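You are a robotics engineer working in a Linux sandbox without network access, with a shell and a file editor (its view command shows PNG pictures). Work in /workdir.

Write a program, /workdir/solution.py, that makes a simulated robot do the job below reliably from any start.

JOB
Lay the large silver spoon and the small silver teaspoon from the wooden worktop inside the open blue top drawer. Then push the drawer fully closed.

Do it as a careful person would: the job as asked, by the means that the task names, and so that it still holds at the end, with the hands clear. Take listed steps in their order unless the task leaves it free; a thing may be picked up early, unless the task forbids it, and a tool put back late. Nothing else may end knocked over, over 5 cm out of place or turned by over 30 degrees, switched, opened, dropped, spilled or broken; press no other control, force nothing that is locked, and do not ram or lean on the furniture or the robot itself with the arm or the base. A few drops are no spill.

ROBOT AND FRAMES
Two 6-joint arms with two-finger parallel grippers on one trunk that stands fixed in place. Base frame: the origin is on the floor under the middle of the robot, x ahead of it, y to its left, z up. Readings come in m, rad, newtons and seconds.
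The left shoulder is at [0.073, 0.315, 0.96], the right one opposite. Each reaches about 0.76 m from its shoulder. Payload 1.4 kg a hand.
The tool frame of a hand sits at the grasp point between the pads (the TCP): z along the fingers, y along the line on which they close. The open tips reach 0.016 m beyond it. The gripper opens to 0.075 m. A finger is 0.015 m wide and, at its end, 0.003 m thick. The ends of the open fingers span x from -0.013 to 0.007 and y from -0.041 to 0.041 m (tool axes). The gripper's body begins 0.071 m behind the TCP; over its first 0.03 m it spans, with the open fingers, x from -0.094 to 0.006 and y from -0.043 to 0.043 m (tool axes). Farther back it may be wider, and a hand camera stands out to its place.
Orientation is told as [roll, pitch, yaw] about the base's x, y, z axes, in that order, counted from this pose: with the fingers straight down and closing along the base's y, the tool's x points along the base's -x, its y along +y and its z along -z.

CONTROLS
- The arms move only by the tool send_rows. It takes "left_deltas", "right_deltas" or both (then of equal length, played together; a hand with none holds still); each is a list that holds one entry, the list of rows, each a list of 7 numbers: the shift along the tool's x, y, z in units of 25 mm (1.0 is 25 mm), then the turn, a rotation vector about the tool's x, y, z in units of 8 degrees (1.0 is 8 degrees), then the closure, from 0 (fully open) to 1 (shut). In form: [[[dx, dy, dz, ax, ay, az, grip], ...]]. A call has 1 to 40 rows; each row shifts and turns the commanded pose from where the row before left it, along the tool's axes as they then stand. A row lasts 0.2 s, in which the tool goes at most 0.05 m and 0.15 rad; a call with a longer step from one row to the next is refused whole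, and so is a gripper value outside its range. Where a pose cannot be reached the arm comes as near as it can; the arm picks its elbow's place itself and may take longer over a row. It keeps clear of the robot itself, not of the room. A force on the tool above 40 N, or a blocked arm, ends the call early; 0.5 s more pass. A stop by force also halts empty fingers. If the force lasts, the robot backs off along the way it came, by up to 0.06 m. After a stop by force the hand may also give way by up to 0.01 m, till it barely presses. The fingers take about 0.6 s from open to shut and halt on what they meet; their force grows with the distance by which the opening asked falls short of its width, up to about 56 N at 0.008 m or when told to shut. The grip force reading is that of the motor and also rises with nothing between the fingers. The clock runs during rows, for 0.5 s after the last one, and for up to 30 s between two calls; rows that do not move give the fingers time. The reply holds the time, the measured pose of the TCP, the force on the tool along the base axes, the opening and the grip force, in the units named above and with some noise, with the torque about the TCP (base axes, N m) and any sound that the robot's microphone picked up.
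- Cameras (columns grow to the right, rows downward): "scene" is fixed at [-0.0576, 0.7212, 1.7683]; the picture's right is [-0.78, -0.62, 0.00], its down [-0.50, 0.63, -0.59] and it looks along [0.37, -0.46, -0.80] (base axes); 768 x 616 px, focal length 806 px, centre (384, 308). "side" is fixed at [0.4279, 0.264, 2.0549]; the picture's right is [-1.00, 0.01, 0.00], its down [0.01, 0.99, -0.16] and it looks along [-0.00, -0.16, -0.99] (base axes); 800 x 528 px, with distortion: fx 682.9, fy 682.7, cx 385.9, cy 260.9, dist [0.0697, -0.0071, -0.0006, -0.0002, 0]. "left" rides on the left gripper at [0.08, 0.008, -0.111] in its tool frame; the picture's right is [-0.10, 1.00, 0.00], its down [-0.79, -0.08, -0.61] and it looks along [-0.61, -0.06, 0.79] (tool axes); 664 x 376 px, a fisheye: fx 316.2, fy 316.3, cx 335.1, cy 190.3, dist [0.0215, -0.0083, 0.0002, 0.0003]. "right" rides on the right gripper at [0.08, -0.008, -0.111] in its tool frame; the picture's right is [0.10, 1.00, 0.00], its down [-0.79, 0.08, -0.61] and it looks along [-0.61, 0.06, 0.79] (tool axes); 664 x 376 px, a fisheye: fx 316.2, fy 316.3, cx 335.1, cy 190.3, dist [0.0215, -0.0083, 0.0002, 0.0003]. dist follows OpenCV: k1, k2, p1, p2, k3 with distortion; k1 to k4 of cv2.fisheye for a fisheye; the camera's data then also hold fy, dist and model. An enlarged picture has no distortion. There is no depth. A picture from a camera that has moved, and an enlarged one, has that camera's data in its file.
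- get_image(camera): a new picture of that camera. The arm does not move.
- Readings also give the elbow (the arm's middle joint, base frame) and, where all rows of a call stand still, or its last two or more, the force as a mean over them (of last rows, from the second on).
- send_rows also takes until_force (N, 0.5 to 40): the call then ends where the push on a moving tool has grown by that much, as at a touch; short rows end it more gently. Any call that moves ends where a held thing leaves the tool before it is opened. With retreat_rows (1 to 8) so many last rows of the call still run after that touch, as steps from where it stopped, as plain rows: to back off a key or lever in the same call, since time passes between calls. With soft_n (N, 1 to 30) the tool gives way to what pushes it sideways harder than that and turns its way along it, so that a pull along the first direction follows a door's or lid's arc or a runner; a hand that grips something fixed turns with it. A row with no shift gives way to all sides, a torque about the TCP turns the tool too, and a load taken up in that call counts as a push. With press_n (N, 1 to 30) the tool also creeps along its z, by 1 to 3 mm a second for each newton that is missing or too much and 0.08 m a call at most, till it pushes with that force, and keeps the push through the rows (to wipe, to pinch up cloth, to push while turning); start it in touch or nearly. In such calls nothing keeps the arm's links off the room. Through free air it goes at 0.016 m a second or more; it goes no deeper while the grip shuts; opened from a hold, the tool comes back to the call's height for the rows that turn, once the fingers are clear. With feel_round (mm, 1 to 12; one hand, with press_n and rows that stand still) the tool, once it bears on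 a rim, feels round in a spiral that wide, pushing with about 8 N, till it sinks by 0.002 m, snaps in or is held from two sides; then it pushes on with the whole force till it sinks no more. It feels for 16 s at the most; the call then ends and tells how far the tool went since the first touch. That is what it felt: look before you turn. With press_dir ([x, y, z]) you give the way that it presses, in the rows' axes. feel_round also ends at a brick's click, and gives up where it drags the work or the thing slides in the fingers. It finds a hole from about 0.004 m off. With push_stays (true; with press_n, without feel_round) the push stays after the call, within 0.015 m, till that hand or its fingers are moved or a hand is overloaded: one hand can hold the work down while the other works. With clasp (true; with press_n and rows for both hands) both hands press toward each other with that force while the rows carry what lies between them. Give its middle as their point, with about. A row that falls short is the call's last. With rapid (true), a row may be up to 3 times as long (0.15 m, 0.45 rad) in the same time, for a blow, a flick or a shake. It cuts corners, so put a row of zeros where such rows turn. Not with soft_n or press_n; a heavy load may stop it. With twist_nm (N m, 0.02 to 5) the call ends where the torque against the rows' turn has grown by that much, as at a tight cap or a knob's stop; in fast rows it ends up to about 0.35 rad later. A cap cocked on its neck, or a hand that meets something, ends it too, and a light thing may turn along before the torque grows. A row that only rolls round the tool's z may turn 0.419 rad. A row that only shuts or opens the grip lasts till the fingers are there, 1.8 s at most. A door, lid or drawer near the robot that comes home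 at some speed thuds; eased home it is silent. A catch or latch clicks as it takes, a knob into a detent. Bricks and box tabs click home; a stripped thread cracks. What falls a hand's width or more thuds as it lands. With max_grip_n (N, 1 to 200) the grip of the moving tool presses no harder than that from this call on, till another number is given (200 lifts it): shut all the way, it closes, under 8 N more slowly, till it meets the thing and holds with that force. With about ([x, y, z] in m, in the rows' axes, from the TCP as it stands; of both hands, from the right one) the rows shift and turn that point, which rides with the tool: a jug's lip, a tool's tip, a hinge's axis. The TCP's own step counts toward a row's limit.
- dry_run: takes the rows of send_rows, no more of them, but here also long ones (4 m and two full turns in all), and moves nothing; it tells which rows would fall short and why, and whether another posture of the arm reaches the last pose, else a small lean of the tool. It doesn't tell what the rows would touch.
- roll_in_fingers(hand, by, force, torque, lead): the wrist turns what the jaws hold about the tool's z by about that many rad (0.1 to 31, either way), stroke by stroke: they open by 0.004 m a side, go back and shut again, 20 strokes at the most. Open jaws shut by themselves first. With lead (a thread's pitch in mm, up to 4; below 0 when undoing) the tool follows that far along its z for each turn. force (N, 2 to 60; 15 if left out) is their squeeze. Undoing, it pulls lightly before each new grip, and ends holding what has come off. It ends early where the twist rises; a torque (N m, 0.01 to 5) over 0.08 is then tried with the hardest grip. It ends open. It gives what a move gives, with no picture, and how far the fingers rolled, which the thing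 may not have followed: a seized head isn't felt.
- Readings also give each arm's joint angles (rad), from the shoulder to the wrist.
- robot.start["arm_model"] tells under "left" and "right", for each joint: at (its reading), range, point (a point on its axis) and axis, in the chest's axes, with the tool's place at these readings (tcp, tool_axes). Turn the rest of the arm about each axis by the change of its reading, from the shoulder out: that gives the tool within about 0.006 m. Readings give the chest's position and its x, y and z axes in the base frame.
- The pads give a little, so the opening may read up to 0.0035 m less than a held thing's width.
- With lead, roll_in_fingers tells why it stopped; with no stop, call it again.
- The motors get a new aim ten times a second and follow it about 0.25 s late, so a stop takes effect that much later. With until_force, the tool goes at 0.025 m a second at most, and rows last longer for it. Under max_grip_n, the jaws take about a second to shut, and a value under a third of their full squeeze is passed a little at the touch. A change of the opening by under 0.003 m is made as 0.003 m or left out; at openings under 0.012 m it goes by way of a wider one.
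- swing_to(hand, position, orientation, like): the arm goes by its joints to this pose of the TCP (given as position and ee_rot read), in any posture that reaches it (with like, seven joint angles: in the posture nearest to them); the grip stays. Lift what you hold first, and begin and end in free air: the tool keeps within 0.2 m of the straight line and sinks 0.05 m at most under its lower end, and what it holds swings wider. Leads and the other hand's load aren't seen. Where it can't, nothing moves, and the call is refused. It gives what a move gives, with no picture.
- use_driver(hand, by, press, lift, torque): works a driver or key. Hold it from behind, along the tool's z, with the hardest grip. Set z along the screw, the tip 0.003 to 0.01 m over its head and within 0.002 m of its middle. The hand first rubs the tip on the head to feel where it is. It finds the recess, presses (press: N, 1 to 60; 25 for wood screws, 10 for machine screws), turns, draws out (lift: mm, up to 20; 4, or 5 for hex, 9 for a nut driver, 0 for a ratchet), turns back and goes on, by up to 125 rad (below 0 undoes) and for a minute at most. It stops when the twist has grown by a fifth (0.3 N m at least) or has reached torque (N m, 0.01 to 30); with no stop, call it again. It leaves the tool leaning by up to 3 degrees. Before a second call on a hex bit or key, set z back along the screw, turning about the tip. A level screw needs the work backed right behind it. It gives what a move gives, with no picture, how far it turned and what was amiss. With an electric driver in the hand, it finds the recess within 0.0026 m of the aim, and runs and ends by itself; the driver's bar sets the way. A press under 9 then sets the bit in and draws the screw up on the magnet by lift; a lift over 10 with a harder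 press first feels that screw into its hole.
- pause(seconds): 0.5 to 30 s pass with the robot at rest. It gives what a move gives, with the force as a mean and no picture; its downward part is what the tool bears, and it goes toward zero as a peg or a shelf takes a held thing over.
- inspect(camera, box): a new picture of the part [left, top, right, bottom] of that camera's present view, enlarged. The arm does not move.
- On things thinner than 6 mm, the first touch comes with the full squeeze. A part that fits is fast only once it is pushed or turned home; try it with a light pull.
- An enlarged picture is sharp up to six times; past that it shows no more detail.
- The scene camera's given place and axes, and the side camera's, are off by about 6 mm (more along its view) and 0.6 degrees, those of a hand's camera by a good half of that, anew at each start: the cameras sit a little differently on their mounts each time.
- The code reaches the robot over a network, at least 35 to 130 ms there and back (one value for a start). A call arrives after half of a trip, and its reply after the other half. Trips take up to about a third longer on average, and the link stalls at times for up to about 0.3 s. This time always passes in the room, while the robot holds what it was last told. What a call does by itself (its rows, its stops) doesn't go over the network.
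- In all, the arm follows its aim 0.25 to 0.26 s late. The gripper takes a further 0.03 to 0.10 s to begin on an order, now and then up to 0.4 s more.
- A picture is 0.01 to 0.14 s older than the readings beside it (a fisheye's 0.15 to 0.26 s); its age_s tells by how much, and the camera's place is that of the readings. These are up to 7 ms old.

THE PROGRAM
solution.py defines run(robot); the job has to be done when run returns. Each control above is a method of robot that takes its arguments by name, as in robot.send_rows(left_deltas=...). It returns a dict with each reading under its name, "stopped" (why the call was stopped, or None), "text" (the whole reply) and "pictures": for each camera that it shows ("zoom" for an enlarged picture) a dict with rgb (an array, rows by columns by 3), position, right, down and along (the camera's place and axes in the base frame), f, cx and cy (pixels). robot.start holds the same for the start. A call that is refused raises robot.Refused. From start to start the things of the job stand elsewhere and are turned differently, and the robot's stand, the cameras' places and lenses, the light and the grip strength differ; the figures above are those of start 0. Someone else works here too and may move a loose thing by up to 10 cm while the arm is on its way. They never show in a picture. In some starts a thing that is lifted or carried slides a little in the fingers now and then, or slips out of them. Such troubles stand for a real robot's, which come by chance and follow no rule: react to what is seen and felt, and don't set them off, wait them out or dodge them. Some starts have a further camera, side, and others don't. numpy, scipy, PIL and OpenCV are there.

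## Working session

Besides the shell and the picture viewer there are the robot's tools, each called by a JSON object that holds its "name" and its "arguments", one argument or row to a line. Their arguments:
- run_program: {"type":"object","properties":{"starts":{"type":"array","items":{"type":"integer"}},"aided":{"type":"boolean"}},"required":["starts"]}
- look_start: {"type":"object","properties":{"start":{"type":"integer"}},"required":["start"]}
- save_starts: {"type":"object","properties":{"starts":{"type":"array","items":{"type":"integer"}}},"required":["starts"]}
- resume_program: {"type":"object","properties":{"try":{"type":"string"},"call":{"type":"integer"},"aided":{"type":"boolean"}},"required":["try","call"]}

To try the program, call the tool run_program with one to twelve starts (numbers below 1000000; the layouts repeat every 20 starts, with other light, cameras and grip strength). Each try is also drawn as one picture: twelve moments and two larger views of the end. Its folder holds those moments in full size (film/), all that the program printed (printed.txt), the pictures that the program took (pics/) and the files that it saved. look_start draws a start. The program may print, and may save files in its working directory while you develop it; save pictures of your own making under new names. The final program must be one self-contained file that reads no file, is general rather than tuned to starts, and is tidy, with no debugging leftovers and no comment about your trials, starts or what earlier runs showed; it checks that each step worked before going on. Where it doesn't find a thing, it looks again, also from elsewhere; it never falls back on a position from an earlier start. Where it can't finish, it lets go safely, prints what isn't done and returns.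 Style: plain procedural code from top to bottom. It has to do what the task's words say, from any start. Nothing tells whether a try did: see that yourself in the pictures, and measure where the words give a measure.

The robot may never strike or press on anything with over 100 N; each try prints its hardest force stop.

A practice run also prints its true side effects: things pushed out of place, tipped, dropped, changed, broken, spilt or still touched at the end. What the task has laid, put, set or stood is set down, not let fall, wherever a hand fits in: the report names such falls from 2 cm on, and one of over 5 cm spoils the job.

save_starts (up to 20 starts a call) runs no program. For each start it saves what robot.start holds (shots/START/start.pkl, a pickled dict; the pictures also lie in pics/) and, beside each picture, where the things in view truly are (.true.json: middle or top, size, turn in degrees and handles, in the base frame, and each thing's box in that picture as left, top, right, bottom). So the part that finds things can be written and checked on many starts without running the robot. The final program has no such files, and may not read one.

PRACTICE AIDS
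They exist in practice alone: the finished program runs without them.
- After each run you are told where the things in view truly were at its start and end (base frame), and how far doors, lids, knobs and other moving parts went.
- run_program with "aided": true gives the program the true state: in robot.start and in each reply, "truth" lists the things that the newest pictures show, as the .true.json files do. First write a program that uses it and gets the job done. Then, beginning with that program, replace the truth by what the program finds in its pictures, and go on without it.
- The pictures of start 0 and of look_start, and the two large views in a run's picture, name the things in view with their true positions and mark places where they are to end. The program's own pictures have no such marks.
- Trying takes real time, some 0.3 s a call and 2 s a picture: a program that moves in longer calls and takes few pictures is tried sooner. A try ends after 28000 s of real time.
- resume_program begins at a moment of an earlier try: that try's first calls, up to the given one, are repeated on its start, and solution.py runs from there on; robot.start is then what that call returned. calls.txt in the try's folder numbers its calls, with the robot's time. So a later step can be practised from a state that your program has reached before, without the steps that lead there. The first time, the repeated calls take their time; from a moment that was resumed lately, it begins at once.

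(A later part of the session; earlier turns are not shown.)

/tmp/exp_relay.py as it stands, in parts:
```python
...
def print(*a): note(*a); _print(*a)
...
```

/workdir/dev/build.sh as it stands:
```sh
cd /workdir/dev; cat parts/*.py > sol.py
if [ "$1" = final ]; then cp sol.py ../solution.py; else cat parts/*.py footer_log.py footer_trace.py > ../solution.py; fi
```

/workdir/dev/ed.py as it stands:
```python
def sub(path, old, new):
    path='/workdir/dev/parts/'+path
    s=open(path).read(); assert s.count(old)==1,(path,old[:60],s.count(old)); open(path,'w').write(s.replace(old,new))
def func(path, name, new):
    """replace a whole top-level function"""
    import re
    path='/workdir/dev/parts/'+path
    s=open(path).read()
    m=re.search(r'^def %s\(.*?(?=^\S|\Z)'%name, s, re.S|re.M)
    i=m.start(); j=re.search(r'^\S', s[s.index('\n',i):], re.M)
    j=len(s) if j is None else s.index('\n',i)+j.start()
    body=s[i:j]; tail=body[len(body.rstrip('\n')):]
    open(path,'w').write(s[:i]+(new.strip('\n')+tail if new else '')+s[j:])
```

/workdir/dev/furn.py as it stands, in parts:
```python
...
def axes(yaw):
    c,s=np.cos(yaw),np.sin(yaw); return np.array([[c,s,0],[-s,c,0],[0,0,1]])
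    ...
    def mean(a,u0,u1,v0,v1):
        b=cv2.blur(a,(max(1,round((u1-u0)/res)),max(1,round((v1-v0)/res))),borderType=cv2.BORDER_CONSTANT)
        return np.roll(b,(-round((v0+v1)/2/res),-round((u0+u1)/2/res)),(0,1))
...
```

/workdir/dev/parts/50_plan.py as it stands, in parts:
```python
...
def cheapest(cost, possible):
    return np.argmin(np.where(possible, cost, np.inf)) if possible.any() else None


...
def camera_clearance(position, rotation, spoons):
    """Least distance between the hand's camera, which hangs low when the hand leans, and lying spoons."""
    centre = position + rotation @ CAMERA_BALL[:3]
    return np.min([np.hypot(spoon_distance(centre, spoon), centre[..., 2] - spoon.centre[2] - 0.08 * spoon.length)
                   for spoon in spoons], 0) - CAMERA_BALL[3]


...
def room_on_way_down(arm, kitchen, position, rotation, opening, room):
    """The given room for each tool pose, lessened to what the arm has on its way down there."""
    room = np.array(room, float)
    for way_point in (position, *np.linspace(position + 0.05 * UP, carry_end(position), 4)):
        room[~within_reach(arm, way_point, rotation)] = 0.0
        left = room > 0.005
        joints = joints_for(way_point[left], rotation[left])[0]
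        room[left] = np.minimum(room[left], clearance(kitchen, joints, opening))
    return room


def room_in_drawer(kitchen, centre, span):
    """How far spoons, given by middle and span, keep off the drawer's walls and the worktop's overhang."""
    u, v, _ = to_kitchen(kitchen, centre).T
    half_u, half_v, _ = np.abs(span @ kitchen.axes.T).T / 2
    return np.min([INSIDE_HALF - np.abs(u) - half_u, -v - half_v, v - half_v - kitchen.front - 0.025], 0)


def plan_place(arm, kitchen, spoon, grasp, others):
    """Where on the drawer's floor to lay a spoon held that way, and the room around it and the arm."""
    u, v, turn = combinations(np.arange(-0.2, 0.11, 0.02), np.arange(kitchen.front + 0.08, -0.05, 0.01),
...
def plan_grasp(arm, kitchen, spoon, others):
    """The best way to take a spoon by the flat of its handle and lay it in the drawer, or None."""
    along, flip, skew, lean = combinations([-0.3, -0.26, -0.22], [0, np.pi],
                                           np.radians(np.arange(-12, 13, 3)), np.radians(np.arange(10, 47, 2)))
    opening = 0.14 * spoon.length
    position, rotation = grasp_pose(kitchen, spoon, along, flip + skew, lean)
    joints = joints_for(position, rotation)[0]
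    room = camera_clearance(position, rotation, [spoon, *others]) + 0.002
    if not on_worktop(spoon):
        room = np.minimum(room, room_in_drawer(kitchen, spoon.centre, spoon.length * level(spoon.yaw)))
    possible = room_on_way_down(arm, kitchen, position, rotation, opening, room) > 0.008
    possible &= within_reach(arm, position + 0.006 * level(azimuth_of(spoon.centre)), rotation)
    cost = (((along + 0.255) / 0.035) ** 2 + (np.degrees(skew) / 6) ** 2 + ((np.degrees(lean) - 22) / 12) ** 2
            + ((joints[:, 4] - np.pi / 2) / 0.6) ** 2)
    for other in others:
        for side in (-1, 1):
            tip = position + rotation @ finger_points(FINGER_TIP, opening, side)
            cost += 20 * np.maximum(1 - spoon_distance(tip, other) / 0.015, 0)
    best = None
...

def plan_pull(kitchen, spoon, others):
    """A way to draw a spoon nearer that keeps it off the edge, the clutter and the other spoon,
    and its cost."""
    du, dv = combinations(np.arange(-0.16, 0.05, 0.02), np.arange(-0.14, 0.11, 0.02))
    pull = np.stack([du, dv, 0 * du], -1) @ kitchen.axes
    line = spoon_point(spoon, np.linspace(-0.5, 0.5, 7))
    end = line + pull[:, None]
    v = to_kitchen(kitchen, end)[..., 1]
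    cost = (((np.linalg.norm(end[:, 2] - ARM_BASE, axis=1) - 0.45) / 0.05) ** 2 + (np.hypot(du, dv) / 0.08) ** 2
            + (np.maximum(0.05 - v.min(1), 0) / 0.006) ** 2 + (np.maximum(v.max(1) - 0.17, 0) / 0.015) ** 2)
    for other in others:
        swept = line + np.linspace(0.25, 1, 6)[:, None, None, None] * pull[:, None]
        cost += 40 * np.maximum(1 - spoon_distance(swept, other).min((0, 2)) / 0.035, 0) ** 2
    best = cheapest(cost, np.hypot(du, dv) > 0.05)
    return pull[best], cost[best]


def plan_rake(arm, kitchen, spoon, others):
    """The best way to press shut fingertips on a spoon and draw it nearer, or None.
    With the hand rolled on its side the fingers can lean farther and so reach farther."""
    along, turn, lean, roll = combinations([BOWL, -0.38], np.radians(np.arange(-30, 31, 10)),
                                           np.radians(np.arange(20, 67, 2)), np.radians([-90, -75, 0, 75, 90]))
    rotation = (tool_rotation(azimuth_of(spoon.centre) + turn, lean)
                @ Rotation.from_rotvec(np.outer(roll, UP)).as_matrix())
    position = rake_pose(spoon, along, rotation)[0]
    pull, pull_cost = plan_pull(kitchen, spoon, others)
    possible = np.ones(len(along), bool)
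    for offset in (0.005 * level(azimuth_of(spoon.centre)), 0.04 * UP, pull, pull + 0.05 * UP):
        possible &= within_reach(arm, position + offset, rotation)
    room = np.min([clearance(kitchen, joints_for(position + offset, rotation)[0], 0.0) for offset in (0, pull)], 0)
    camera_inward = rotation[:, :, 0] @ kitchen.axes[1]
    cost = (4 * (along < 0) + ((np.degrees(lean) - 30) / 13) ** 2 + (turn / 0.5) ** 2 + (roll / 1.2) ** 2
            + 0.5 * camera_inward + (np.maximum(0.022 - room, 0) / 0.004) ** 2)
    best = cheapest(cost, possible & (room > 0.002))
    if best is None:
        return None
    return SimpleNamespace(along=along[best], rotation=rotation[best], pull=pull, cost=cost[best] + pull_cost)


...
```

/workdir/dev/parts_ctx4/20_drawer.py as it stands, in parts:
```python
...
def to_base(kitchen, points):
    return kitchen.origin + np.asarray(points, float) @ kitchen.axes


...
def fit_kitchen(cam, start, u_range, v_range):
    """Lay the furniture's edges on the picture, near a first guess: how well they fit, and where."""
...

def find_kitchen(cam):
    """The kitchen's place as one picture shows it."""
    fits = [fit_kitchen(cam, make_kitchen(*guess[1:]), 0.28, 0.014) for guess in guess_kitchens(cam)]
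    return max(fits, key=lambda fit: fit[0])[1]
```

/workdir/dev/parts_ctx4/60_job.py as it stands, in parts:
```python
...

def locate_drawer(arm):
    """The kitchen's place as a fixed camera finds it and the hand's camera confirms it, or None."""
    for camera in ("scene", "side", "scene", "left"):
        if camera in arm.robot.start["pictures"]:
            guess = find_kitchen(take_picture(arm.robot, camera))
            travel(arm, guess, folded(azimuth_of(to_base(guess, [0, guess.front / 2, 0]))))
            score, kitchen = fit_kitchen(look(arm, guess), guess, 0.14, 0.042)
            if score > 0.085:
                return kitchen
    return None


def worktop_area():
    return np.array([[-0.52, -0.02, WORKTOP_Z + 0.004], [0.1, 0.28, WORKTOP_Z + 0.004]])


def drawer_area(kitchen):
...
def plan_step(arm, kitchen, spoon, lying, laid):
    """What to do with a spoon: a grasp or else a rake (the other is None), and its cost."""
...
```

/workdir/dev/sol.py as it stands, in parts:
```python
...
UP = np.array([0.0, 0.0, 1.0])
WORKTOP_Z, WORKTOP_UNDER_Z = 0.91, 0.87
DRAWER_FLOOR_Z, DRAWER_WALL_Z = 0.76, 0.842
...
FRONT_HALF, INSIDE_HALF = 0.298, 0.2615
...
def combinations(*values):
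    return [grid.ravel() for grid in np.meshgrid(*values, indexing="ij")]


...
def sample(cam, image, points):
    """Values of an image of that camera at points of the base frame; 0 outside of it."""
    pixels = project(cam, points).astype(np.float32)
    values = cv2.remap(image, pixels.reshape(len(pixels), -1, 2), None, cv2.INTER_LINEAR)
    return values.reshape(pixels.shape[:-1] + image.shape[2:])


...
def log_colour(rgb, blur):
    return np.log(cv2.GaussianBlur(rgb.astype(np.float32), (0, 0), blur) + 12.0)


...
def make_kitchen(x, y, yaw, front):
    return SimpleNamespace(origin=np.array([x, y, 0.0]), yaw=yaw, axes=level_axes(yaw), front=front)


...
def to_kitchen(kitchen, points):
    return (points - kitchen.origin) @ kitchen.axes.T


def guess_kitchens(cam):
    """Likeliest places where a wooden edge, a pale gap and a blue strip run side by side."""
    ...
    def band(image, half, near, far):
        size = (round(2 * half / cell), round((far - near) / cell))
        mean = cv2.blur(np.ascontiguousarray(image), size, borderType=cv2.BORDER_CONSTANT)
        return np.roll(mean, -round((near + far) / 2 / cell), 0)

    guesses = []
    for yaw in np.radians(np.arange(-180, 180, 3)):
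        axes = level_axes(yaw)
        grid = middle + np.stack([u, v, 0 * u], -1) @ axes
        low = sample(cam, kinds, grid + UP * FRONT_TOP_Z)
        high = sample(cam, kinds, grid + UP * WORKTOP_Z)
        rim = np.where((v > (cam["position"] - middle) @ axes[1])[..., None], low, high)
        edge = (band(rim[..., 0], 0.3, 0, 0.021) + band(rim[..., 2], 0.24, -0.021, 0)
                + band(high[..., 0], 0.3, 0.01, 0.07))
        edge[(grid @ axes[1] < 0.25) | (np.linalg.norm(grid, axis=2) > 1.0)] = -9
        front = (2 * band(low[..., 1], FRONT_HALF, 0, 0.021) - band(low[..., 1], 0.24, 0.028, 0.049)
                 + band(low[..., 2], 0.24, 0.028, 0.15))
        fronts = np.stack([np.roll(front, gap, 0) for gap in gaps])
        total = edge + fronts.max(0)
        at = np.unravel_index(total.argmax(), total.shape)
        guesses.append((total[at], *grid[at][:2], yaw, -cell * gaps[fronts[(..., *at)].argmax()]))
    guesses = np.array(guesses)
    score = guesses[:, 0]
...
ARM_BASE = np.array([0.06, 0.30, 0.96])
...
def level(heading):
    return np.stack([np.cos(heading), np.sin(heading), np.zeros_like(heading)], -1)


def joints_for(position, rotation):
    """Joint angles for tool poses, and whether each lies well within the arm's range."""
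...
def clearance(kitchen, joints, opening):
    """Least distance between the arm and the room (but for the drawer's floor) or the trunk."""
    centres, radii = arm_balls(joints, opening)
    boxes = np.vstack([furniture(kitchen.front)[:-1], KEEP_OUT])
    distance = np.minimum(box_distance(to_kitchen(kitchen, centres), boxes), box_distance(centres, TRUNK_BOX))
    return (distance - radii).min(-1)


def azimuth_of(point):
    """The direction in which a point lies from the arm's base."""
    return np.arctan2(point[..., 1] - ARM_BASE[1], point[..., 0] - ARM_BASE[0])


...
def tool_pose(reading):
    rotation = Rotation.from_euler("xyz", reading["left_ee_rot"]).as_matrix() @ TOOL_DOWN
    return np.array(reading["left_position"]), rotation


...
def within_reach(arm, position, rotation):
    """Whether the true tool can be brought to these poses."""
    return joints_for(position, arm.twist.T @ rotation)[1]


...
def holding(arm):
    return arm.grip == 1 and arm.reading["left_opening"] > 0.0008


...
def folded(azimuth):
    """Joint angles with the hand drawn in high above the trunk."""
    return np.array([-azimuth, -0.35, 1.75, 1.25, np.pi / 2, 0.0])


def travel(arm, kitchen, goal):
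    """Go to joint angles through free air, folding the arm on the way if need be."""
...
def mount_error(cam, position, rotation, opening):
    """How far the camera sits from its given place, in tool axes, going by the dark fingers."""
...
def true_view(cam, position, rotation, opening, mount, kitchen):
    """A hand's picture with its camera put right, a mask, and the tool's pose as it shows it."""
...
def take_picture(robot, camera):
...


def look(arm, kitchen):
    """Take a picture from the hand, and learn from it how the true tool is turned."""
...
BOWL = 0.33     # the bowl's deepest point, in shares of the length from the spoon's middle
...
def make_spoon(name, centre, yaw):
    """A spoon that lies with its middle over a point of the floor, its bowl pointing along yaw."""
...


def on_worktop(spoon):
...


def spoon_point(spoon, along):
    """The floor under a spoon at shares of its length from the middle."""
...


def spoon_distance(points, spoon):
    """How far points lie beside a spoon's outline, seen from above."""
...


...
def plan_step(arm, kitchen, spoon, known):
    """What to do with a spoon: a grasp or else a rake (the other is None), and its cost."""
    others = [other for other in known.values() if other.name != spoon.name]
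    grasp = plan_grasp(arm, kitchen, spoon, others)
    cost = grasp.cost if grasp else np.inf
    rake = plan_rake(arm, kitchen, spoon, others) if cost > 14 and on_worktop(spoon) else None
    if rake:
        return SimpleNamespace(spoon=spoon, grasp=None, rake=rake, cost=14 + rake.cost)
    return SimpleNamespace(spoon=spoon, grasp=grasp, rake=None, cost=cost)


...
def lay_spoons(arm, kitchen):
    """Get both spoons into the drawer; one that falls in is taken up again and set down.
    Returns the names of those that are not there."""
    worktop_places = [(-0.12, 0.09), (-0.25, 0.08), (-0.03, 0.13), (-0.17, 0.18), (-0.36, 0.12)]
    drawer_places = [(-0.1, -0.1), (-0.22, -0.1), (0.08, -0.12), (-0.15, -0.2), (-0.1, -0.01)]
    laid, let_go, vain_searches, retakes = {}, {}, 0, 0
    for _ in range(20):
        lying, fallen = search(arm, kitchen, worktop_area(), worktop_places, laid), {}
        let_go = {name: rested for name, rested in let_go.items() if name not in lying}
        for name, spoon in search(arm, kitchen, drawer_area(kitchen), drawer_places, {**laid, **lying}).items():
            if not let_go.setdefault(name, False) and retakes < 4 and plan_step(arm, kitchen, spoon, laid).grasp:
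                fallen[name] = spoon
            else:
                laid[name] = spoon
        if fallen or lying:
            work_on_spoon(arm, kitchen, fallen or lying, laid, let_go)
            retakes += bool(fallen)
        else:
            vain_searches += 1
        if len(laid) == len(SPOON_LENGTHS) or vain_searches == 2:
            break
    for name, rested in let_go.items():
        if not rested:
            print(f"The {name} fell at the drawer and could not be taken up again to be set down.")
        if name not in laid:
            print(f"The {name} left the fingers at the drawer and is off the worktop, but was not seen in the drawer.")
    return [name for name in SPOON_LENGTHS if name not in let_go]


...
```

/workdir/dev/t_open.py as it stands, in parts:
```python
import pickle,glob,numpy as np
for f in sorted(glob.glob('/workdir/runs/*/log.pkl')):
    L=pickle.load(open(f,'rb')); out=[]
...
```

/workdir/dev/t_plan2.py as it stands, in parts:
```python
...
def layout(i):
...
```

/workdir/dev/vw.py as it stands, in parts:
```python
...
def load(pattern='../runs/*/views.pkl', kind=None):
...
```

```bash
cd /workdir/dev; cat > kset.py <<'E'
import os; os.environ['OMP_NUM_THREADS']='1'
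import json,glob,pickle,numpy as np,cv2,sol
from sol import *
cv2.setNumThreads(1)
def tk(T):
    t=T['top shake counter drawer']; v=-np.array(t['axis']); v/=np.linalg.norm(v); O=np.array(t['handles'][0])+(t['now']-0.006+0.005)*v
    return make_kitchen(O[0],O[1],np.arctan2(-v[0],v[1]),-0.284)
def truth(i):
    tr={}
    for f in glob.glob(f'/workdir/shots/{i%20}/pics/*.true.json'):
        j=json.load(open(f)); j=j if isinstance(j,list) else j.get('things',list(j.values())[0])
        for t in j: tr[t['name']]=t
    return tk(tr)
def fixed():
    for d in sorted(glob.glob('/workdir/runs/0*_start*')):
        if not os.path.exists(d+'/pics/002_scene.png') or not os.path.exists(d+'/log.pkl'): continue
        L=pickle.load(open(d+'/log.pkl','rb'))
        if len(L)<2 or 'scene' not in L[1]['cams'] or L[1]['call']!='get_image': continue
        cam=dict(L[1]['cams']['scene']); cam['rgb']=cv2.imread(d+'/pics/002_scene.png')[:,:,::-1].copy()
        yield d[-12:],cam,truth(int(d.split('start')[1]))
    for d in sorted(glob.glob('/workdir/shots/*'),key=lambda s:int(s.split('/')[-1])):
        i=int(d.split('/')[-1]); S=pickle.load(open(d+'/start.pkl','rb'))
        for c in ('scene','side'):
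            if c in S['pictures']: yield '%d%s'%(i,c),S['pictures'][c],truth(i)
def err(K,T): return np.array([*to_kitchen(T,K.origin)[:2]*1000,(np.degrees(K.yaw-T.yaw)+180)%360-180,1000*(K.front-T.front)])
E
cat > t_guess.py <<'E'
from kset import *
import sys
np.set_printoptions(precision=1,suppress=True)
n=0;M=[];E=[]
for k,(name,cam,T) in enumerate(fixed()):
    if k%2!=int(sys.argv[1]): continue
    G=guess_kitchens(cam); e=err(make_kitchen(*G[0][1:]),T); n+=1
    if abs(e[1])>25 or abs(e[2])>4 or abs(e[0])>250 or abs(e[3])>25: print(name,G[:,0].round(2),e,flush=True)
    else: M.append(G[0,0]-G[1,0]); E.append(e)
print(n,'margin',np.sort(M)[:5].round(2),'err',np.min(E,0),np.max(E,0))
E
python3 - <<'E'
from ed import *
sub('20_drawer.py','''        edge = (band(rim[..., 0], 0.3, 0, 0.021) + band(rim[..., 2], 0.24, -0.021, 0)
                + band(high[..., 0], 0.3, 0.01, 0.07))
''','''        edge = (band(rim[..., 0], 0.3, 0, 0.021) + band(high[..., 0], 0.3, 0.01, 0.07)
                - 2 * band(rim[..., 0], 0.3, -0.028, 0) - 2 * band(rim[..., 0], 0.3, -0.14, 0))
''')
E
sh build.sh; (time python3 t_guess.py 0 > /tmp/g0.txt) 2>&1 | grep real & python3 t_guess.py 1 > /tmp/g1.txt; wait; cat /tmp/g0.txt /tmp/g1.txt
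```

```text
real	2m29.161s
6scene [4.  2.2] [-54.5  27.1   0.  -10. ]
20scene [3.2 2.8] [-208.    17.7    0.   -31. ]
23scene [4.2 1.9] [-13.7  26.4   0.  -10. ]
27scene [3.8 2. ] [44.  31.7  0.  -3. ]
50side [2.8 2.7] [ 102.3 -963.4 -174.   137. ]
96 margin [0.4 1.  1.  1.  1. ] err [-127.  -23.    0.  -24.] [114.   24.7   0.    4. ]
8side [3.1 2.5] [-270.2   16.9    3.   -24. ]
13side [2.5 2.5] [ -50.4 -981.8 -177.  -143. ]
16side [3.  1.6] [-146.7   -1.6    0.    39. ]
21side [3.  1.4] [ 79.    3.7   0.  -38. ]
26side [3.3 2.9] [ 43.   28.2  -3.  -31. ]
28side [3.1 2.3] [-68.5  13.1   0.   60. ]
51scene [3.3 2.5] [-106.4   13.1    0.   -31. ]
69side [2.8 2.7] [-279.3 -268.8  -45.  -150. ]
95 margin [0.  0.3 0.4 0.7 0.8] err [-230.7  -24.3   -3.   -24. ] [139.8  17.7   3.   11. ]
```

```bash
cd /workdir/dev; python3 - <<'E'
from ed import *
sub('20_drawer.py','''def find_kitchen(cam):''','''def edge_shows(cam, kitchen):
    """Whether a picture has wood just behind the worktop's edge and none in the drawer before it."""
    colour = log_colour(cam["rgb"], 0.8)
    image = np.dstack([colour[..., 0] - colour[..., 2], cam["mask"]])
    warmth = []
    for v, z in (([0.02, 0.04], WORKTOP_Z), ([-0.06, -0.04], WORKTOP_UNDER_Z)):
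        values = sample(cam, image, to_base(kitchen, np.transpose(combinations(np.linspace(-0.25, 0.25, 50), v, [z]))))
        seen = values[values[:, 1] > 0.98, 0]
        warmth.append(np.median(seen) if len(seen) > 10 else np.nan)
    return warmth[0] - warmth[1]


def find_kitchen(cam):''')
E
sh build.sh; cat > t_kit.py <<'E'
from kset import *
import sys
np.set_printoptions(precision=1,suppress=True,linewidth=200)
R=[]
for k,(name,cam,T) in enumerate(fixed()):
    if k%2!=int(sys.argv[1]) or 'side' in name: continue
    K=find_kitchen(cam); e=err(K,T); line=name+' scene '+str(e); row=[*e]
    d=glob.glob('/workdir/runs/*'+name)
    if d and 'start' in name and os.path.exists(d[0]+'/pics/004_left.png'):
        L=pickle.load(open(d[0]+'/log.pkl','rb')); c=dict(L[3]['cams']['left']); c['rgb']=cv2.imread(d[0]+'/pics/004_left.png')[:,:,::-1].copy()
        r=L[2]['r']; hand=(*tool_pose(r),r['left_opening']); view=true_view(c,*hand,mount_error(c,*hand),K)
        s,H=fit_kitchen(view,K,0.14,0.042); bad=make_kitchen(*to_base(H,[0,0.1,0])[:2],H.yaw,H.front-0.1)
        row+=[*err(H,T),s*100,100*edge_shows(view,H),100*edge_shows(view,bad)]
    R.append((name,row))
pickle.dump(R,open('/tmp/kit%s.pkl'%sys.argv[1],'wb'))
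E
(python3 t_kit.py 0 & python3 t_kit.py 1; wait); cat > /tmp/r.py <<'E'
import pickle,numpy as np
np.set_printoptions(precision=1,suppress=True,linewidth=200)
R=pickle.load(open('/tmp/kit0.pkl','rb'))+pickle.load(open('/tmp/kit1.pkl','rb'))
A=np.array([r[:4] for n,r in R]); print(len(A),'scene mean',A.mean(0),'sd',A.std(0),'min',A.min(0),'max',A.max(0))
for n,r in R:
    if abs(r[0])>30 or abs(r[1])>28: print(n,np.array(r))
B=np.array([r for n,r in R if len(r)>4]); print(len(B),'hand\n',B.mean(0),'\n',B.std(0),'\n',B.min(0),'\n',B.max(0)); M=(B[:,:4]+B[:,4:8])/2; print('avg',M.mean(0),M.std(0),M.min(0),M.max(0))
print(np.sort(B[:,8])[:8],np.sort(B[:,9])[:8],np.sort(B[:,10])[-8:])
E
python3 /tmp/r.py
```

```text
115 scene mean [1.2 1.4 0.1 1.8] sd [19.  10.1  0.4  3.6] min [-124.3  -33.1   -0.7  -17.9] max [46.4 26.4  1.2  9.5]
014_start217 [46.3  4.8  0.4 -4. ]
015_start208 [33.4 -7.8 -0.5  2.1]
12scene [-35.1   4.2   0.3   9.5]
20scene [-124.3   20.8    1.1   -5.3]
50scene [ 46.4 -33.1   0.4   5.5]
51scene [-56.8  16.4   0.2  -2.9]
60scene [36.8 -3.7  0.2 -0.7]/tmp/r.py:7: RuntimeWarning: Mean of empty slice.
  B=np.array([r for n,r in R if len(r)>4]); print(len(B),'hand\n',B.mean(0),'\n',B.std(0),'\n',B.min(0),'\n',B.max(0)); M=(B[:,:4]+B[:,4:8])/2; print('avg',M.mean(0),M.std(0),M.min(0),M.max(0))
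numpy/_core/_methods.py:144: RuntimeWarning: invalid value encountered in scalar divide
  ret = ret.dtype.type(ret / rcount)
numpy/_core/_methods.py:222: RuntimeWarning: Degrees of freedom <= 0 for slice
  ret = _var(a, axis=axis, dtype=dtype, out=out, ddof=ddof,
numpy/_core/_methods.py:180: RuntimeWarning: invalid value encountered in divide
  arrmean = um.true_divide(arrmean, div, out=arrmean,
numpy/_core/_methods.py:214: RuntimeWarning: invalid value encountered in scalar divide
  ret = ret.dtype.type(ret / rcount)
Traceback (most recent call last):
  File "/tmp/r.py", line 7, in <module>
    B=np.array([r for n,r in R if len(r)>4]); print(len(B),'hand\n',B.mean(0),'\n',B.std(0),'\n',B.min(0),'\n',B.max(0)); M=(B[:,:4]+B[:,4:8])/2; print('avg',M.mean(0),M.std(0),M.min(0),M.max(0))
                                                                                                 ~~~~~^^^
ValueError: zero-size array to reduction operation minimum which has no identity
```

```bash
cd /workdir/dev; ls ../runs/018_start233/pics | sed -n '9,16p'; ls -d ../runs/*018_start233; python3 - <<'E'
import pickle
R=pickle.load(open('/tmp/kit0.pkl','rb')); print([n for n,r in R][:6])
E
```

```text
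002_scene.json
002_scene.png
005_left.json
005_left.png
008_left.json
008_left.png
011_left.json
011_left.png
../runs/018_start233
['011_start112', '013_start200', '013_start214', '014_start210', '014_start213', '014_start217']
```

```bash
cd /workdir/dev; sed -i "s#004_left.png#005_left.png#g; s/if k%2!=int(sys.argv\[1\]) or 'side' in name: continue/if 'start' not in name: break\n    if k%2!=int(sys.argv[1]): continue/" t_kit.py; (python3 t_kit.py 0 & python3 t_kit.py 1; wait); python3 /tmp/r.py
```

```text
98 scene mean [0.5 2.  0.2 1.8] sd [18.3  9.7  0.4  3.7] min [-124.3  -25.3   -0.7  -17.9] max [46.3 26.4  1.2  9.5]
014_start217 [46.3  4.8  0.4 -4. ]
015_start208 [33.4 -7.8 -0.5  2.1]
12scene [-35.1   4.2   0.3   9.5]
20scene [-124.3   20.8    1.1   -5.3]
16 hand
 [ 2.   0.5  0.   2.2 -0.6  2.8  0.2 -1.9 16.  44.   0.5] 
 [8.8 7.2 0.5 2.1 7.5 5.1 0.5 3.4 2.8 5.7 5.7] 
 [ -9.8 -11.9  -0.6  -0.7 -23.6  -4.8  -0.5 -11.6  10.8  34.5  -8.4] 
 [22.9 18.   1.1  6.3 14.1 13.5  1.1  2.9 20.5 54.4  9.2]
avg [0.7 1.6 0.1 0.2] [4.2 4.6 0.5 2.1] [-4.7 -5.7 -0.6 -5.4] [11.  11.9  1.1  3.2]
[10.8 12.5 12.9 13.1 14.3 14.3 15.6 15.8] [34.5 36.1 37.6 39.7 39.9 40.  41.6 44.9] [2.3 2.5 3.  4.9 5.2 7.6 8.6 9.2]Traceback (most recent call last):
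  File "/workdir/dev/t_kit.py", line 11, in <module>
    L=pickle.load(open(d[0]+'/log.pkl','rb')); c=dict(L[3]['cams']['left']); c['rgb']=cv2.imread(d[0]+'/pics/005_left.png')[:,:,::-1].copy()
                                                      ~~~~~~~~~~~~^^^^^^^^
KeyError: 'left'
```

```bash
cd /workdir/dev; python3 - <<'E'
from ed import *
sub('20_drawer.py','    return warmth[0] - warmth[1]\n','    return warmth[0] - warmth[1] > 0.2\n')
func('60_job.py','locate_drawer','''
def locate_drawer(arm):
    """The kitchen's place as the hand's camera finds it and another picture bears it out, or None."""
    earlier = []
    for camera in ("scene", "side", "scene", "left"):
        if camera in arm.robot.start["pictures"]:
            guess = find_kitchen(take_picture(arm.robot, camera))
            travel(arm, guess, folded(azimuth_of(to_base(guess, [0, guess.front / 2, 0]))))
            view = look(arm, guess)
            score, kitchen = fit_kitchen(view, guess, 0.14, 0.042)
            borne_out = any(np.linalg.norm(other.origin - kitchen.origin) < 0.05 for other in [guess, *earlier])
            if score > 0.085 and borne_out and edge_shows(view, kitchen):
                return kitchen
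            earlier += [guess, kitchen]
    return None
''')
E
sh build.sh; cd ..; grep -v "   look\|get_image\|travel<\|set_opening<fits" runs/018_start251/trace.txt | cut -c1-215 | sed -n '4,36p'; echo; grep -h "EVENT\|stopped" runs/018_start230/trace.txt | cut -c1-170
```

```text
KITCHEN 0.185 [ 0.7192 -0.0345] -44.7 front -0.286 err [-0. 10.] 0.3
FIND top spo k[-209  123  916] y3.3 s0.57(0.55 0.40 0.65) err[-6 -5] 0.6 | tea k[-139    3  913] y180.1 s0.56(0.61 0.60 0.50) err[1 0] 0.4
PLAN spoon cost 2.5 grasp a-0.26 t0 l38 room 0.032 to spo k[ -20 -136  760] y350.0
PLAN teaspoon cost 20.3 rake a0.33 l32 pull [-0.16  0.06]
FIND top spo k[-211  128  915] y3.1 s0.64(0.66 0.63 0.61) err[-9  0] 0.4
PLAN spoon cost 3.4 grasp a-0.26 t0 l40 room 0.030 to spo k[ -20 -146  760] y350.0
  #9 set_opening<grip_spoon<g<work_on_spoon t27 p[0.5608, 0.2841, 1.0375] lag[0 0 3] F[-1.0, 0.1, -1.0] o0.0260 g0 
  #11 settle_at<hover_over<grip_spoon<g t30 p[0.6158, 0.2456, 0.9565] lag[-1  3 -5] F[5.9, 0.6, 1.1] o0.0260 g0 
  #12 shift<settle_at<hover_over<grip_spoon t31 p[0.6162, 0.2426, 0.9579] lag[-1  3 -3] F[-3.3, 0.0, -1.3] o0.0260 g0 
TRACK hover spo k[-211  125  914] y3.3 s0.55(0.55 0.60 0.46) err[-8 -2] 0.6 step [ 0.4 -2.4 -0.8] tip [-0.27  2.55 32.78]
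  #14 settle_at<land<grip_spoon<g t32 p[0.6148, 0.242, 0.9419] lag[ -1   2 -11] F[7.3, 0.5, 1.6] o0.0260 g0 
  #15 shift<settle_at<land<grip_spoon t33 p[0.6147, 0.2409, 0.9428] lag[ -1   3 -14] F[0.0, -0.6, -1.6] o0.0260 g0 
  #16 shift<lower_to_touch<land<grip_spoon t35 p[0.616, 0.241, 0.9403] lag[ 0  3 -6] F[12.2, 0.5, 2.2] o0.0260 g0 
  #17 shift<lower_to_touch<land<grip_spoon t36 p[0.616, 0.2409, 0.929] lag[ 0  3 -8] F[7.2, -0.1, 1.8] o0.0260 g0 
  #18 shift<lower_to_touch<land<grip_spoon t37 p[0.616, 0.2411, 0.928] lag[0 3 1] F[5.1, 1.8, 2.9] o0.0260 g0 
  #19 shift<lower_to_touch<land<grip_spoon t38 p[0.6178, 0.2407, 0.9278] lag[ 2  3 11] F[8.8, 1.5, 5.4] o0.0260 g0 
TRACK touch spo k[-208  125  912] y2.7 s0.36(0.54 0.36 0.18) err[-5 -3] 0.0 step [ 3.3 -0.6  0.9] tip [-0.27  2.22  4.81]
  #21 lift<grip_spoon<g<work_on_spoon t40 p[0.6155, 0.24, 0.9791] lag[0 2 4] F[-6.7, 0.1, -2.4] o0.0260 g0 
  #22 settle_at<land<grip_spoon<g t42 p[0.6169, 0.2397, 0.9572] lag[-1  2  7] F[-2.4, 0.4, 0.9] o0.0260 g0 
  #23 shift<lower_to_touch<land<grip_spoon t43 p[0.6176, 0.2389, 0.9452] lag[0 1 5] F[2.9, 1.2, 1.5] o0.0260 g0 
  #24 shift<lower_to_touch<land<grip_spoon t44 p[0.6184, 0.2391, 0.9342] lag[1 1 4] F[5.0, 0.4, 2.4] o0.0260 g0 
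  #25 shift<lower_to_touch<land<grip_spoon t45 p[0.6183, 0.239, 0.9277] lag[0 1 7] F[7.5, 0.9, 4.9] o0.0258 g0 
  #26 shift<lower_to_touch<land<grip_spoon t46 p[0.6182, 0.2389, 0.9271] lag[ 0  1 16] F[0.4, 1.9, 5.0] o0.0262 g1 
TRACK touch spo k[-206  124  910] y1.8 s0.39(0.56 0.39 0.27) err[-3 -3] -0.9 step [ 1.8 -0.5  0. ] tip [-0.27  0.69  5.55]
  #28 set_opening<grip_spoon<g<work_on_spoon t48 p[0.6196, 0.2383, 0.9272] lag[ 2  1 17] F[0.6, 0.9, 3.1] o0.0103 g51 
EVENT grip_spoon True o0.0103 spo k[-201  129  919] y3 t1 tea k[-138    3  917] y180 t0
  #29 lift<set_down<g<lay_spoon t50 p[0.6166, 0.2397, 0.9757] lag[-1  2  1] F[-7.9, 0.0, -2.6] o0.0103 g51 
  #30 set_down<g<lay_spoon<work_on_spoon t54 p[0.589, 0.0719, 0.9725] lag[ 54 124  -2] F[6.0, -2.1, 1.5] o0.0000 g38 stopped in row 12 (left hand): the held thing left the tool; the commanded pose is now the measure
EVENT set_down False o0.0000 spo k[-111  -19  774] y36 t93 tea k[-138    1  917] y180 t13
  #31 set_opening<lay_spoon<work_on_spoon<lay_spoo t55 p[0.5893, 0.0725, 0.9723] lag[0 1 0] F[-0.5, -1.4, -0.3] o0.0260 g0 
  #32 lift<work_on_spoon<lay_spoons t56 p[0.5901, 0.0728, 0.9783] lag[1 1 3] F[2.8, -1.6, 0.9] o0.0260 g0 
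FIND top tea k[-145    0  918] y181.6 s0.51(0.54 0.64 0.43) err[7 1] 2.0
FIND top 

EVENT grip_spoon True o0.0074 spo k[-91 126 919] y353 t0 tea k[-189   23  918] y340 t2
  #23 set_down<g<lay_spoon<work_on_spoon t49 p[0.5408, 0.3141, 0.9685] lag[ 47 151  -7] F[0.0, -1.0, -0.8] o0.0000 g41 stopped in row 12 (left hand): the held thing left 
EVENT set_down False o0.0000 spo k[-91 126 919] y353 t0 tea k[-154   54  917] y9 t13
EVENT grip_spoon True o0.0070 spo k[-91 126 919] y353 t0 tea k[-152   50  917] y9 t13
EVENT set_down True o0.0070 spo k[-91 126 919] y353 t0 tea k[-31 -93 767] y357 t13
EVENT rake_spoon None o0.0000 spo k[-148   95  919] y329 t17 tea k[-31 -93 767] y357 t13
EVENT rake_spoon None o0.0000 spo k[-203  110  919] y315 t17 tea k[-31 -93 767] y357 t13
EVENT grip_spoon True o0.0020 spo k[-214  103  924] y309 t92 tea k[-31 -93 767] y357 t13
  #115 lift<set_down<g<lay_spoon t211 p[0.5664, 0.4217, 0.9791] lag[0 0 4] F[0.2, 0.1, -0.5] o0.0000 g42 stopped in row 6 (left hand): the held thing left the tool; the c
EVENT set_down False o0.0000 spo k[-212  112  919] y321 t14 tea k[-31 -93 767] y357 t13
EVENT rake_spoon None o0.0000 spo k[-248  120  919] y313 t17 tea k[-31 -93 767] y357 t13
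EVENT grip_spoon True o0.0018 spo k[-254  119  924] y315 t92 tea k[-31 -93 767] y357 t13
  #157 set_down<g<lay_spoon<work_on_spoon t287 p[0.4878, 0.1021, 0.9719] lag[10 12 -3] F[-0.2, 0.5, -0.5] o0.0000 g43 heard: thud stopped in row 34 (left hand): the held 
EVENT set_down False o0.0000 spo k[  -7 -113  772] y214 t13 tea k[-29 -89 767] y352 t9
EVENT grip_spoon True o0.0101 spo k[   3 -114  772] y220 t19 tea k[-29 -88 767] y351 t10
EVENT set_down True o0.0018 spo k[ -58 -158  778] y174 t89 tea k[-29 -88 767] y350 t13
EVENT push_home True o0.0000 spo k[-55 182 769] y171 t17 tea k[-29 237 767] y349 t13
```

```bash
cd /workdir/dev; python3 - <<'E'
from ed import *
sub('50_plan.py','        left = room > 0.005\n','        left = room > 0\n')
func('50_plan.py','room_in_drawer','''
def room_in_drawer(kitchen, centre, span):
    """How far spoons, given by middle and span, keep off the drawer's walls and the worktop's
    overhang. On the worktop there is no such limit."""
    u, v, z = to_kitchen(kitchen, centre).T
    half_u, half_v, _ = np.abs(span @ kitchen.axes.T).T / 2
    room = np.min([INSIDE_HALF - np.abs(u) - half_u, -v - half_v, v - half_v - kitchen.front - 0.025], 0)
    return np.where(z > DRAWER_WALL_Z, np.inf, room)
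''')
sub('50_plan.py','''    room = camera_clearance(position, rotation, [spoon, *others]) + 0.002
    if not on_worktop(spoon):
        room = np.minimum(room, room_in_drawer(kitchen, spoon.centre, spoon.length * level(spoon.yaw)))
''','''    room = np.minimum(camera_clearance(position, rotation, [spoon, *others]) + 0.002,
                      room_in_drawer(kitchen, spoon.centre, spoon.length * level(spoon.yaw)))
''')
func('50_plan.py','plan_pull','''
def plan_pull(kitchen, spoon, others):
    """A way to draw a spoon nearer that keeps it off edges, walls, the clutter and the other spoon,
    and its cost."""
    du, dv = combinations(np.arange(-0.16, 0.09, 0.02), np.arange(-0.14, 0.11, 0.02))
    pull = np.stack([du, dv, 0 * du], -1) @ kitchen.axes
    line = spoon_point(spoon, np.linspace(-0.5, 0.5, 7))
    end = line + pull[:, None]
    cost = ((np.linalg.norm(end[:, 2] - ARM_BASE, axis=1) - 0.45) / 0.05) ** 2 + (np.hypot(du, dv) / 0.08) ** 2
    if on_worktop(spoon):
        v = to_kitchen(kitchen, end)[..., 1]
        cost += (np.maximum(0.05 - v.min(1), 0) / 0.006) ** 2 + (np.maximum(v.max(1) - 0.17, 0) / 0.015) ** 2
    else:
        cost += (np.maximum(0.06 - room_in_drawer(kitchen, end[:, 3], line[-1] - line[0]), 0) / 0.01) ** 2
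    for other in others:
        swept = line + np.linspace(0.25, 1, 6)[:, None, None, None] * pull[:, None]
        cost += 40 * np.maximum(1 - spoon_distance(swept, other).min((0, 2)) / 0.035, 0) ** 2
    best = cheapest(cost, np.hypot(du, dv) > 0.05)
    return pull[best], cost[best]
''')
sub('50_plan.py','''    possible = np.ones(len(along), bool)
    for offset in (0.005 * level(azimuth_of(spoon.centre)), 0.04 * UP, pull, pull + 0.05 * UP):
        possible &= within_reach(arm, position + offset, rotation)
    room = np.min([clearance(kitchen, joints_for(position + offset, rotation)[0], 0.0) for offset in (0, pull)], 0)
''','''    possible = within_reach(arm, position + 0.005 * level(azimuth_of(spoon.centre)), rotation)
    room = room_in_drawer(kitchen, spoon_point(spoon, along), np.zeros(3)) - 0.015
    for offset in (0, pull):
        room = room_on_way_down(arm, kitchen, position + offset, rotation, 0.0, room)
''')
sub('50_plan.py','combinations([BOWL, -0.38], np.radians(np.arange(-30, 31, 10)),','combinations([BOWL, -0.38], np.radians(np.arange(-40, 41, 10)),')
sub('60_job.py','''    rake = plan_rake(arm, kitchen, spoon, others) if cost > 14 and on_worktop(spoon) else None''','''    rake = plan_rake(arm, kitchen, spoon, others) if cost > 14 else None''')
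sub('60_job.py','''            if not let_go.setdefault(name, False) and retakes < 4 and plan_step(arm, kitchen, spoon, laid).grasp:
''','''            rested = let_go.setdefault(name, False)
            if not rested and retakes < 6 and plan_step(arm, kitchen, spoon, laid).cost < np.inf:
''')
E
sh build.sh; python3 t_plan2.py | sed -n '10,20p'; cat > t_fall.py <<'E'
from t_plan2 import *
from collections import Counter
arm=SimpleNamespace(twist=np.eye(3)); rng=np.random.default_rng(0); C=Counter()
for i in range(20):
    K,S=layout(i); line='%2d '%i
    for k in range(12):
        u,v,y=rng.uniform(-0.22,0.08),rng.uniform(-0.18,0.0),rng.uniform(0,6.28)
        s=make_spoon(list(S)[k%2],to_base(K,[u,v,0.764]),y+K.yaw); r=''
        if INSIDE_HALF-abs(u)-abs(np.cos(y))*s.length/2<0: continue
        for j in range(3):
            st=plan_step(arm,K,s,{})
            if st.rake: r+='r'; s=make_spoon(s.name,s.centre+st.rake.pull,s.yaw)
            else: r+='g' if st.grasp else '-'; break
        C[r]+=1
        if r[-1]!='g': line+=' (%d,%d,%d)%s'%(u*100,v*100,np.degrees(y),r)
    print(line)
print(C)
E
python3 t_fall.py
```

```text
 9 | spo r0.65 a-0.26 t0 l42 c3 room44 | tea r0.69 rake a0.33 l42 c11 [-0.16 -0.04] a-0.26 t180 l38 c2 room44
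10 | spo r0.61 rake a0.33 l40 c4 [-0.08 -0.04] a-0.26 t3 l32 c2 room41 | tea r0.47 a-0.26 t3 l28 c1 room41
11 | spo r0.62 a-0.26 t0 l40 c3 room34 | tea r0.61 rake a0.33 l34 c6 [-0.14  0.04] a-0.26 t180 l36 c3 room28
12 | spo r0.71 rake a0.33 l40 c13 [-0.16 -0.02] a-0.26 t180 l42 c3 room54 | tea r0.57 a-0.26 t183 l42 c4 room32
13 | spo r0.58 a-0.26 t3 l42 c4 room41 | tea r0.61 rake a0.33 l36 c6 [-0.12 -0.02] a-0.26 t183 l42 c4 room45
14 | spo r0.38 a-0.26 t180 l20 c0 room44 | tea r0.43 a-0.26 t0 l20 c0 room40
15 | spo r0.60 a-0.26 t3 l36 c2 room49 | tea r0.59 a-0.22 t186 l46 c8 room27
16 | spo r0.59 rake a0.33 l30 c5 [-0.14  0.04] a-0.26 t183 l36 c2 room47 | tea r0.42 a-0.26 t0 l20 c0 room40
17 | spo r0.73 rake a-0.38 l48 c36 [-0.02  0.06] NOGRASP | tea r0.59 rake a0.33 l34 c8 [-0.14  0.06] a-0.26 t177 l36 c2 room55
18 | spo r0.52 a-0.26 t0 l20 c0 room44 | tea r0.50 a-0.26 t183 l30 c1 room42
19 | spo r0.60 rake a0.33 l30 c6 [-0.14  0.04] a-0.26 t180 l30 c1 room44 | tea r0.55 a-0.26 t183 l40 c3 room43
 0 
 1 
 2  (-8,0,179)- (5,0,5)- (3,0,344)- (-17,0,320)- (2,-1,95)-
 3 
 4 
 5 
 6 
 7 
 8 
 9  (1,-7,80)rrr (5,-11,85)rrr
10 
11  (7,-13,298)- (-16,-7,344)- (0,0,206)- (7,-2,280)- (4,-6,128)- (-6,-13,279)- (-16,-7,192)rrr (-1,-4,39)-
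12  (-16,0,241)- (0,-2,243)- (6,-11,59)- (4,-1,17)-
13 
14 
15  (4,-9,146)- (-14,-2,97)rrr (4,-14,53)- (-10,-9,77)rrr
16  (-21,-5,243)-
17  (-10,-5,83)rrr (2,-9,315)- (-3,-3,67)-
18 
19  (6,-3,44)-
Counter({'rg': 127, 'g': 67, '-': 22, 'rrr': 6, 'rrg': 4})
```

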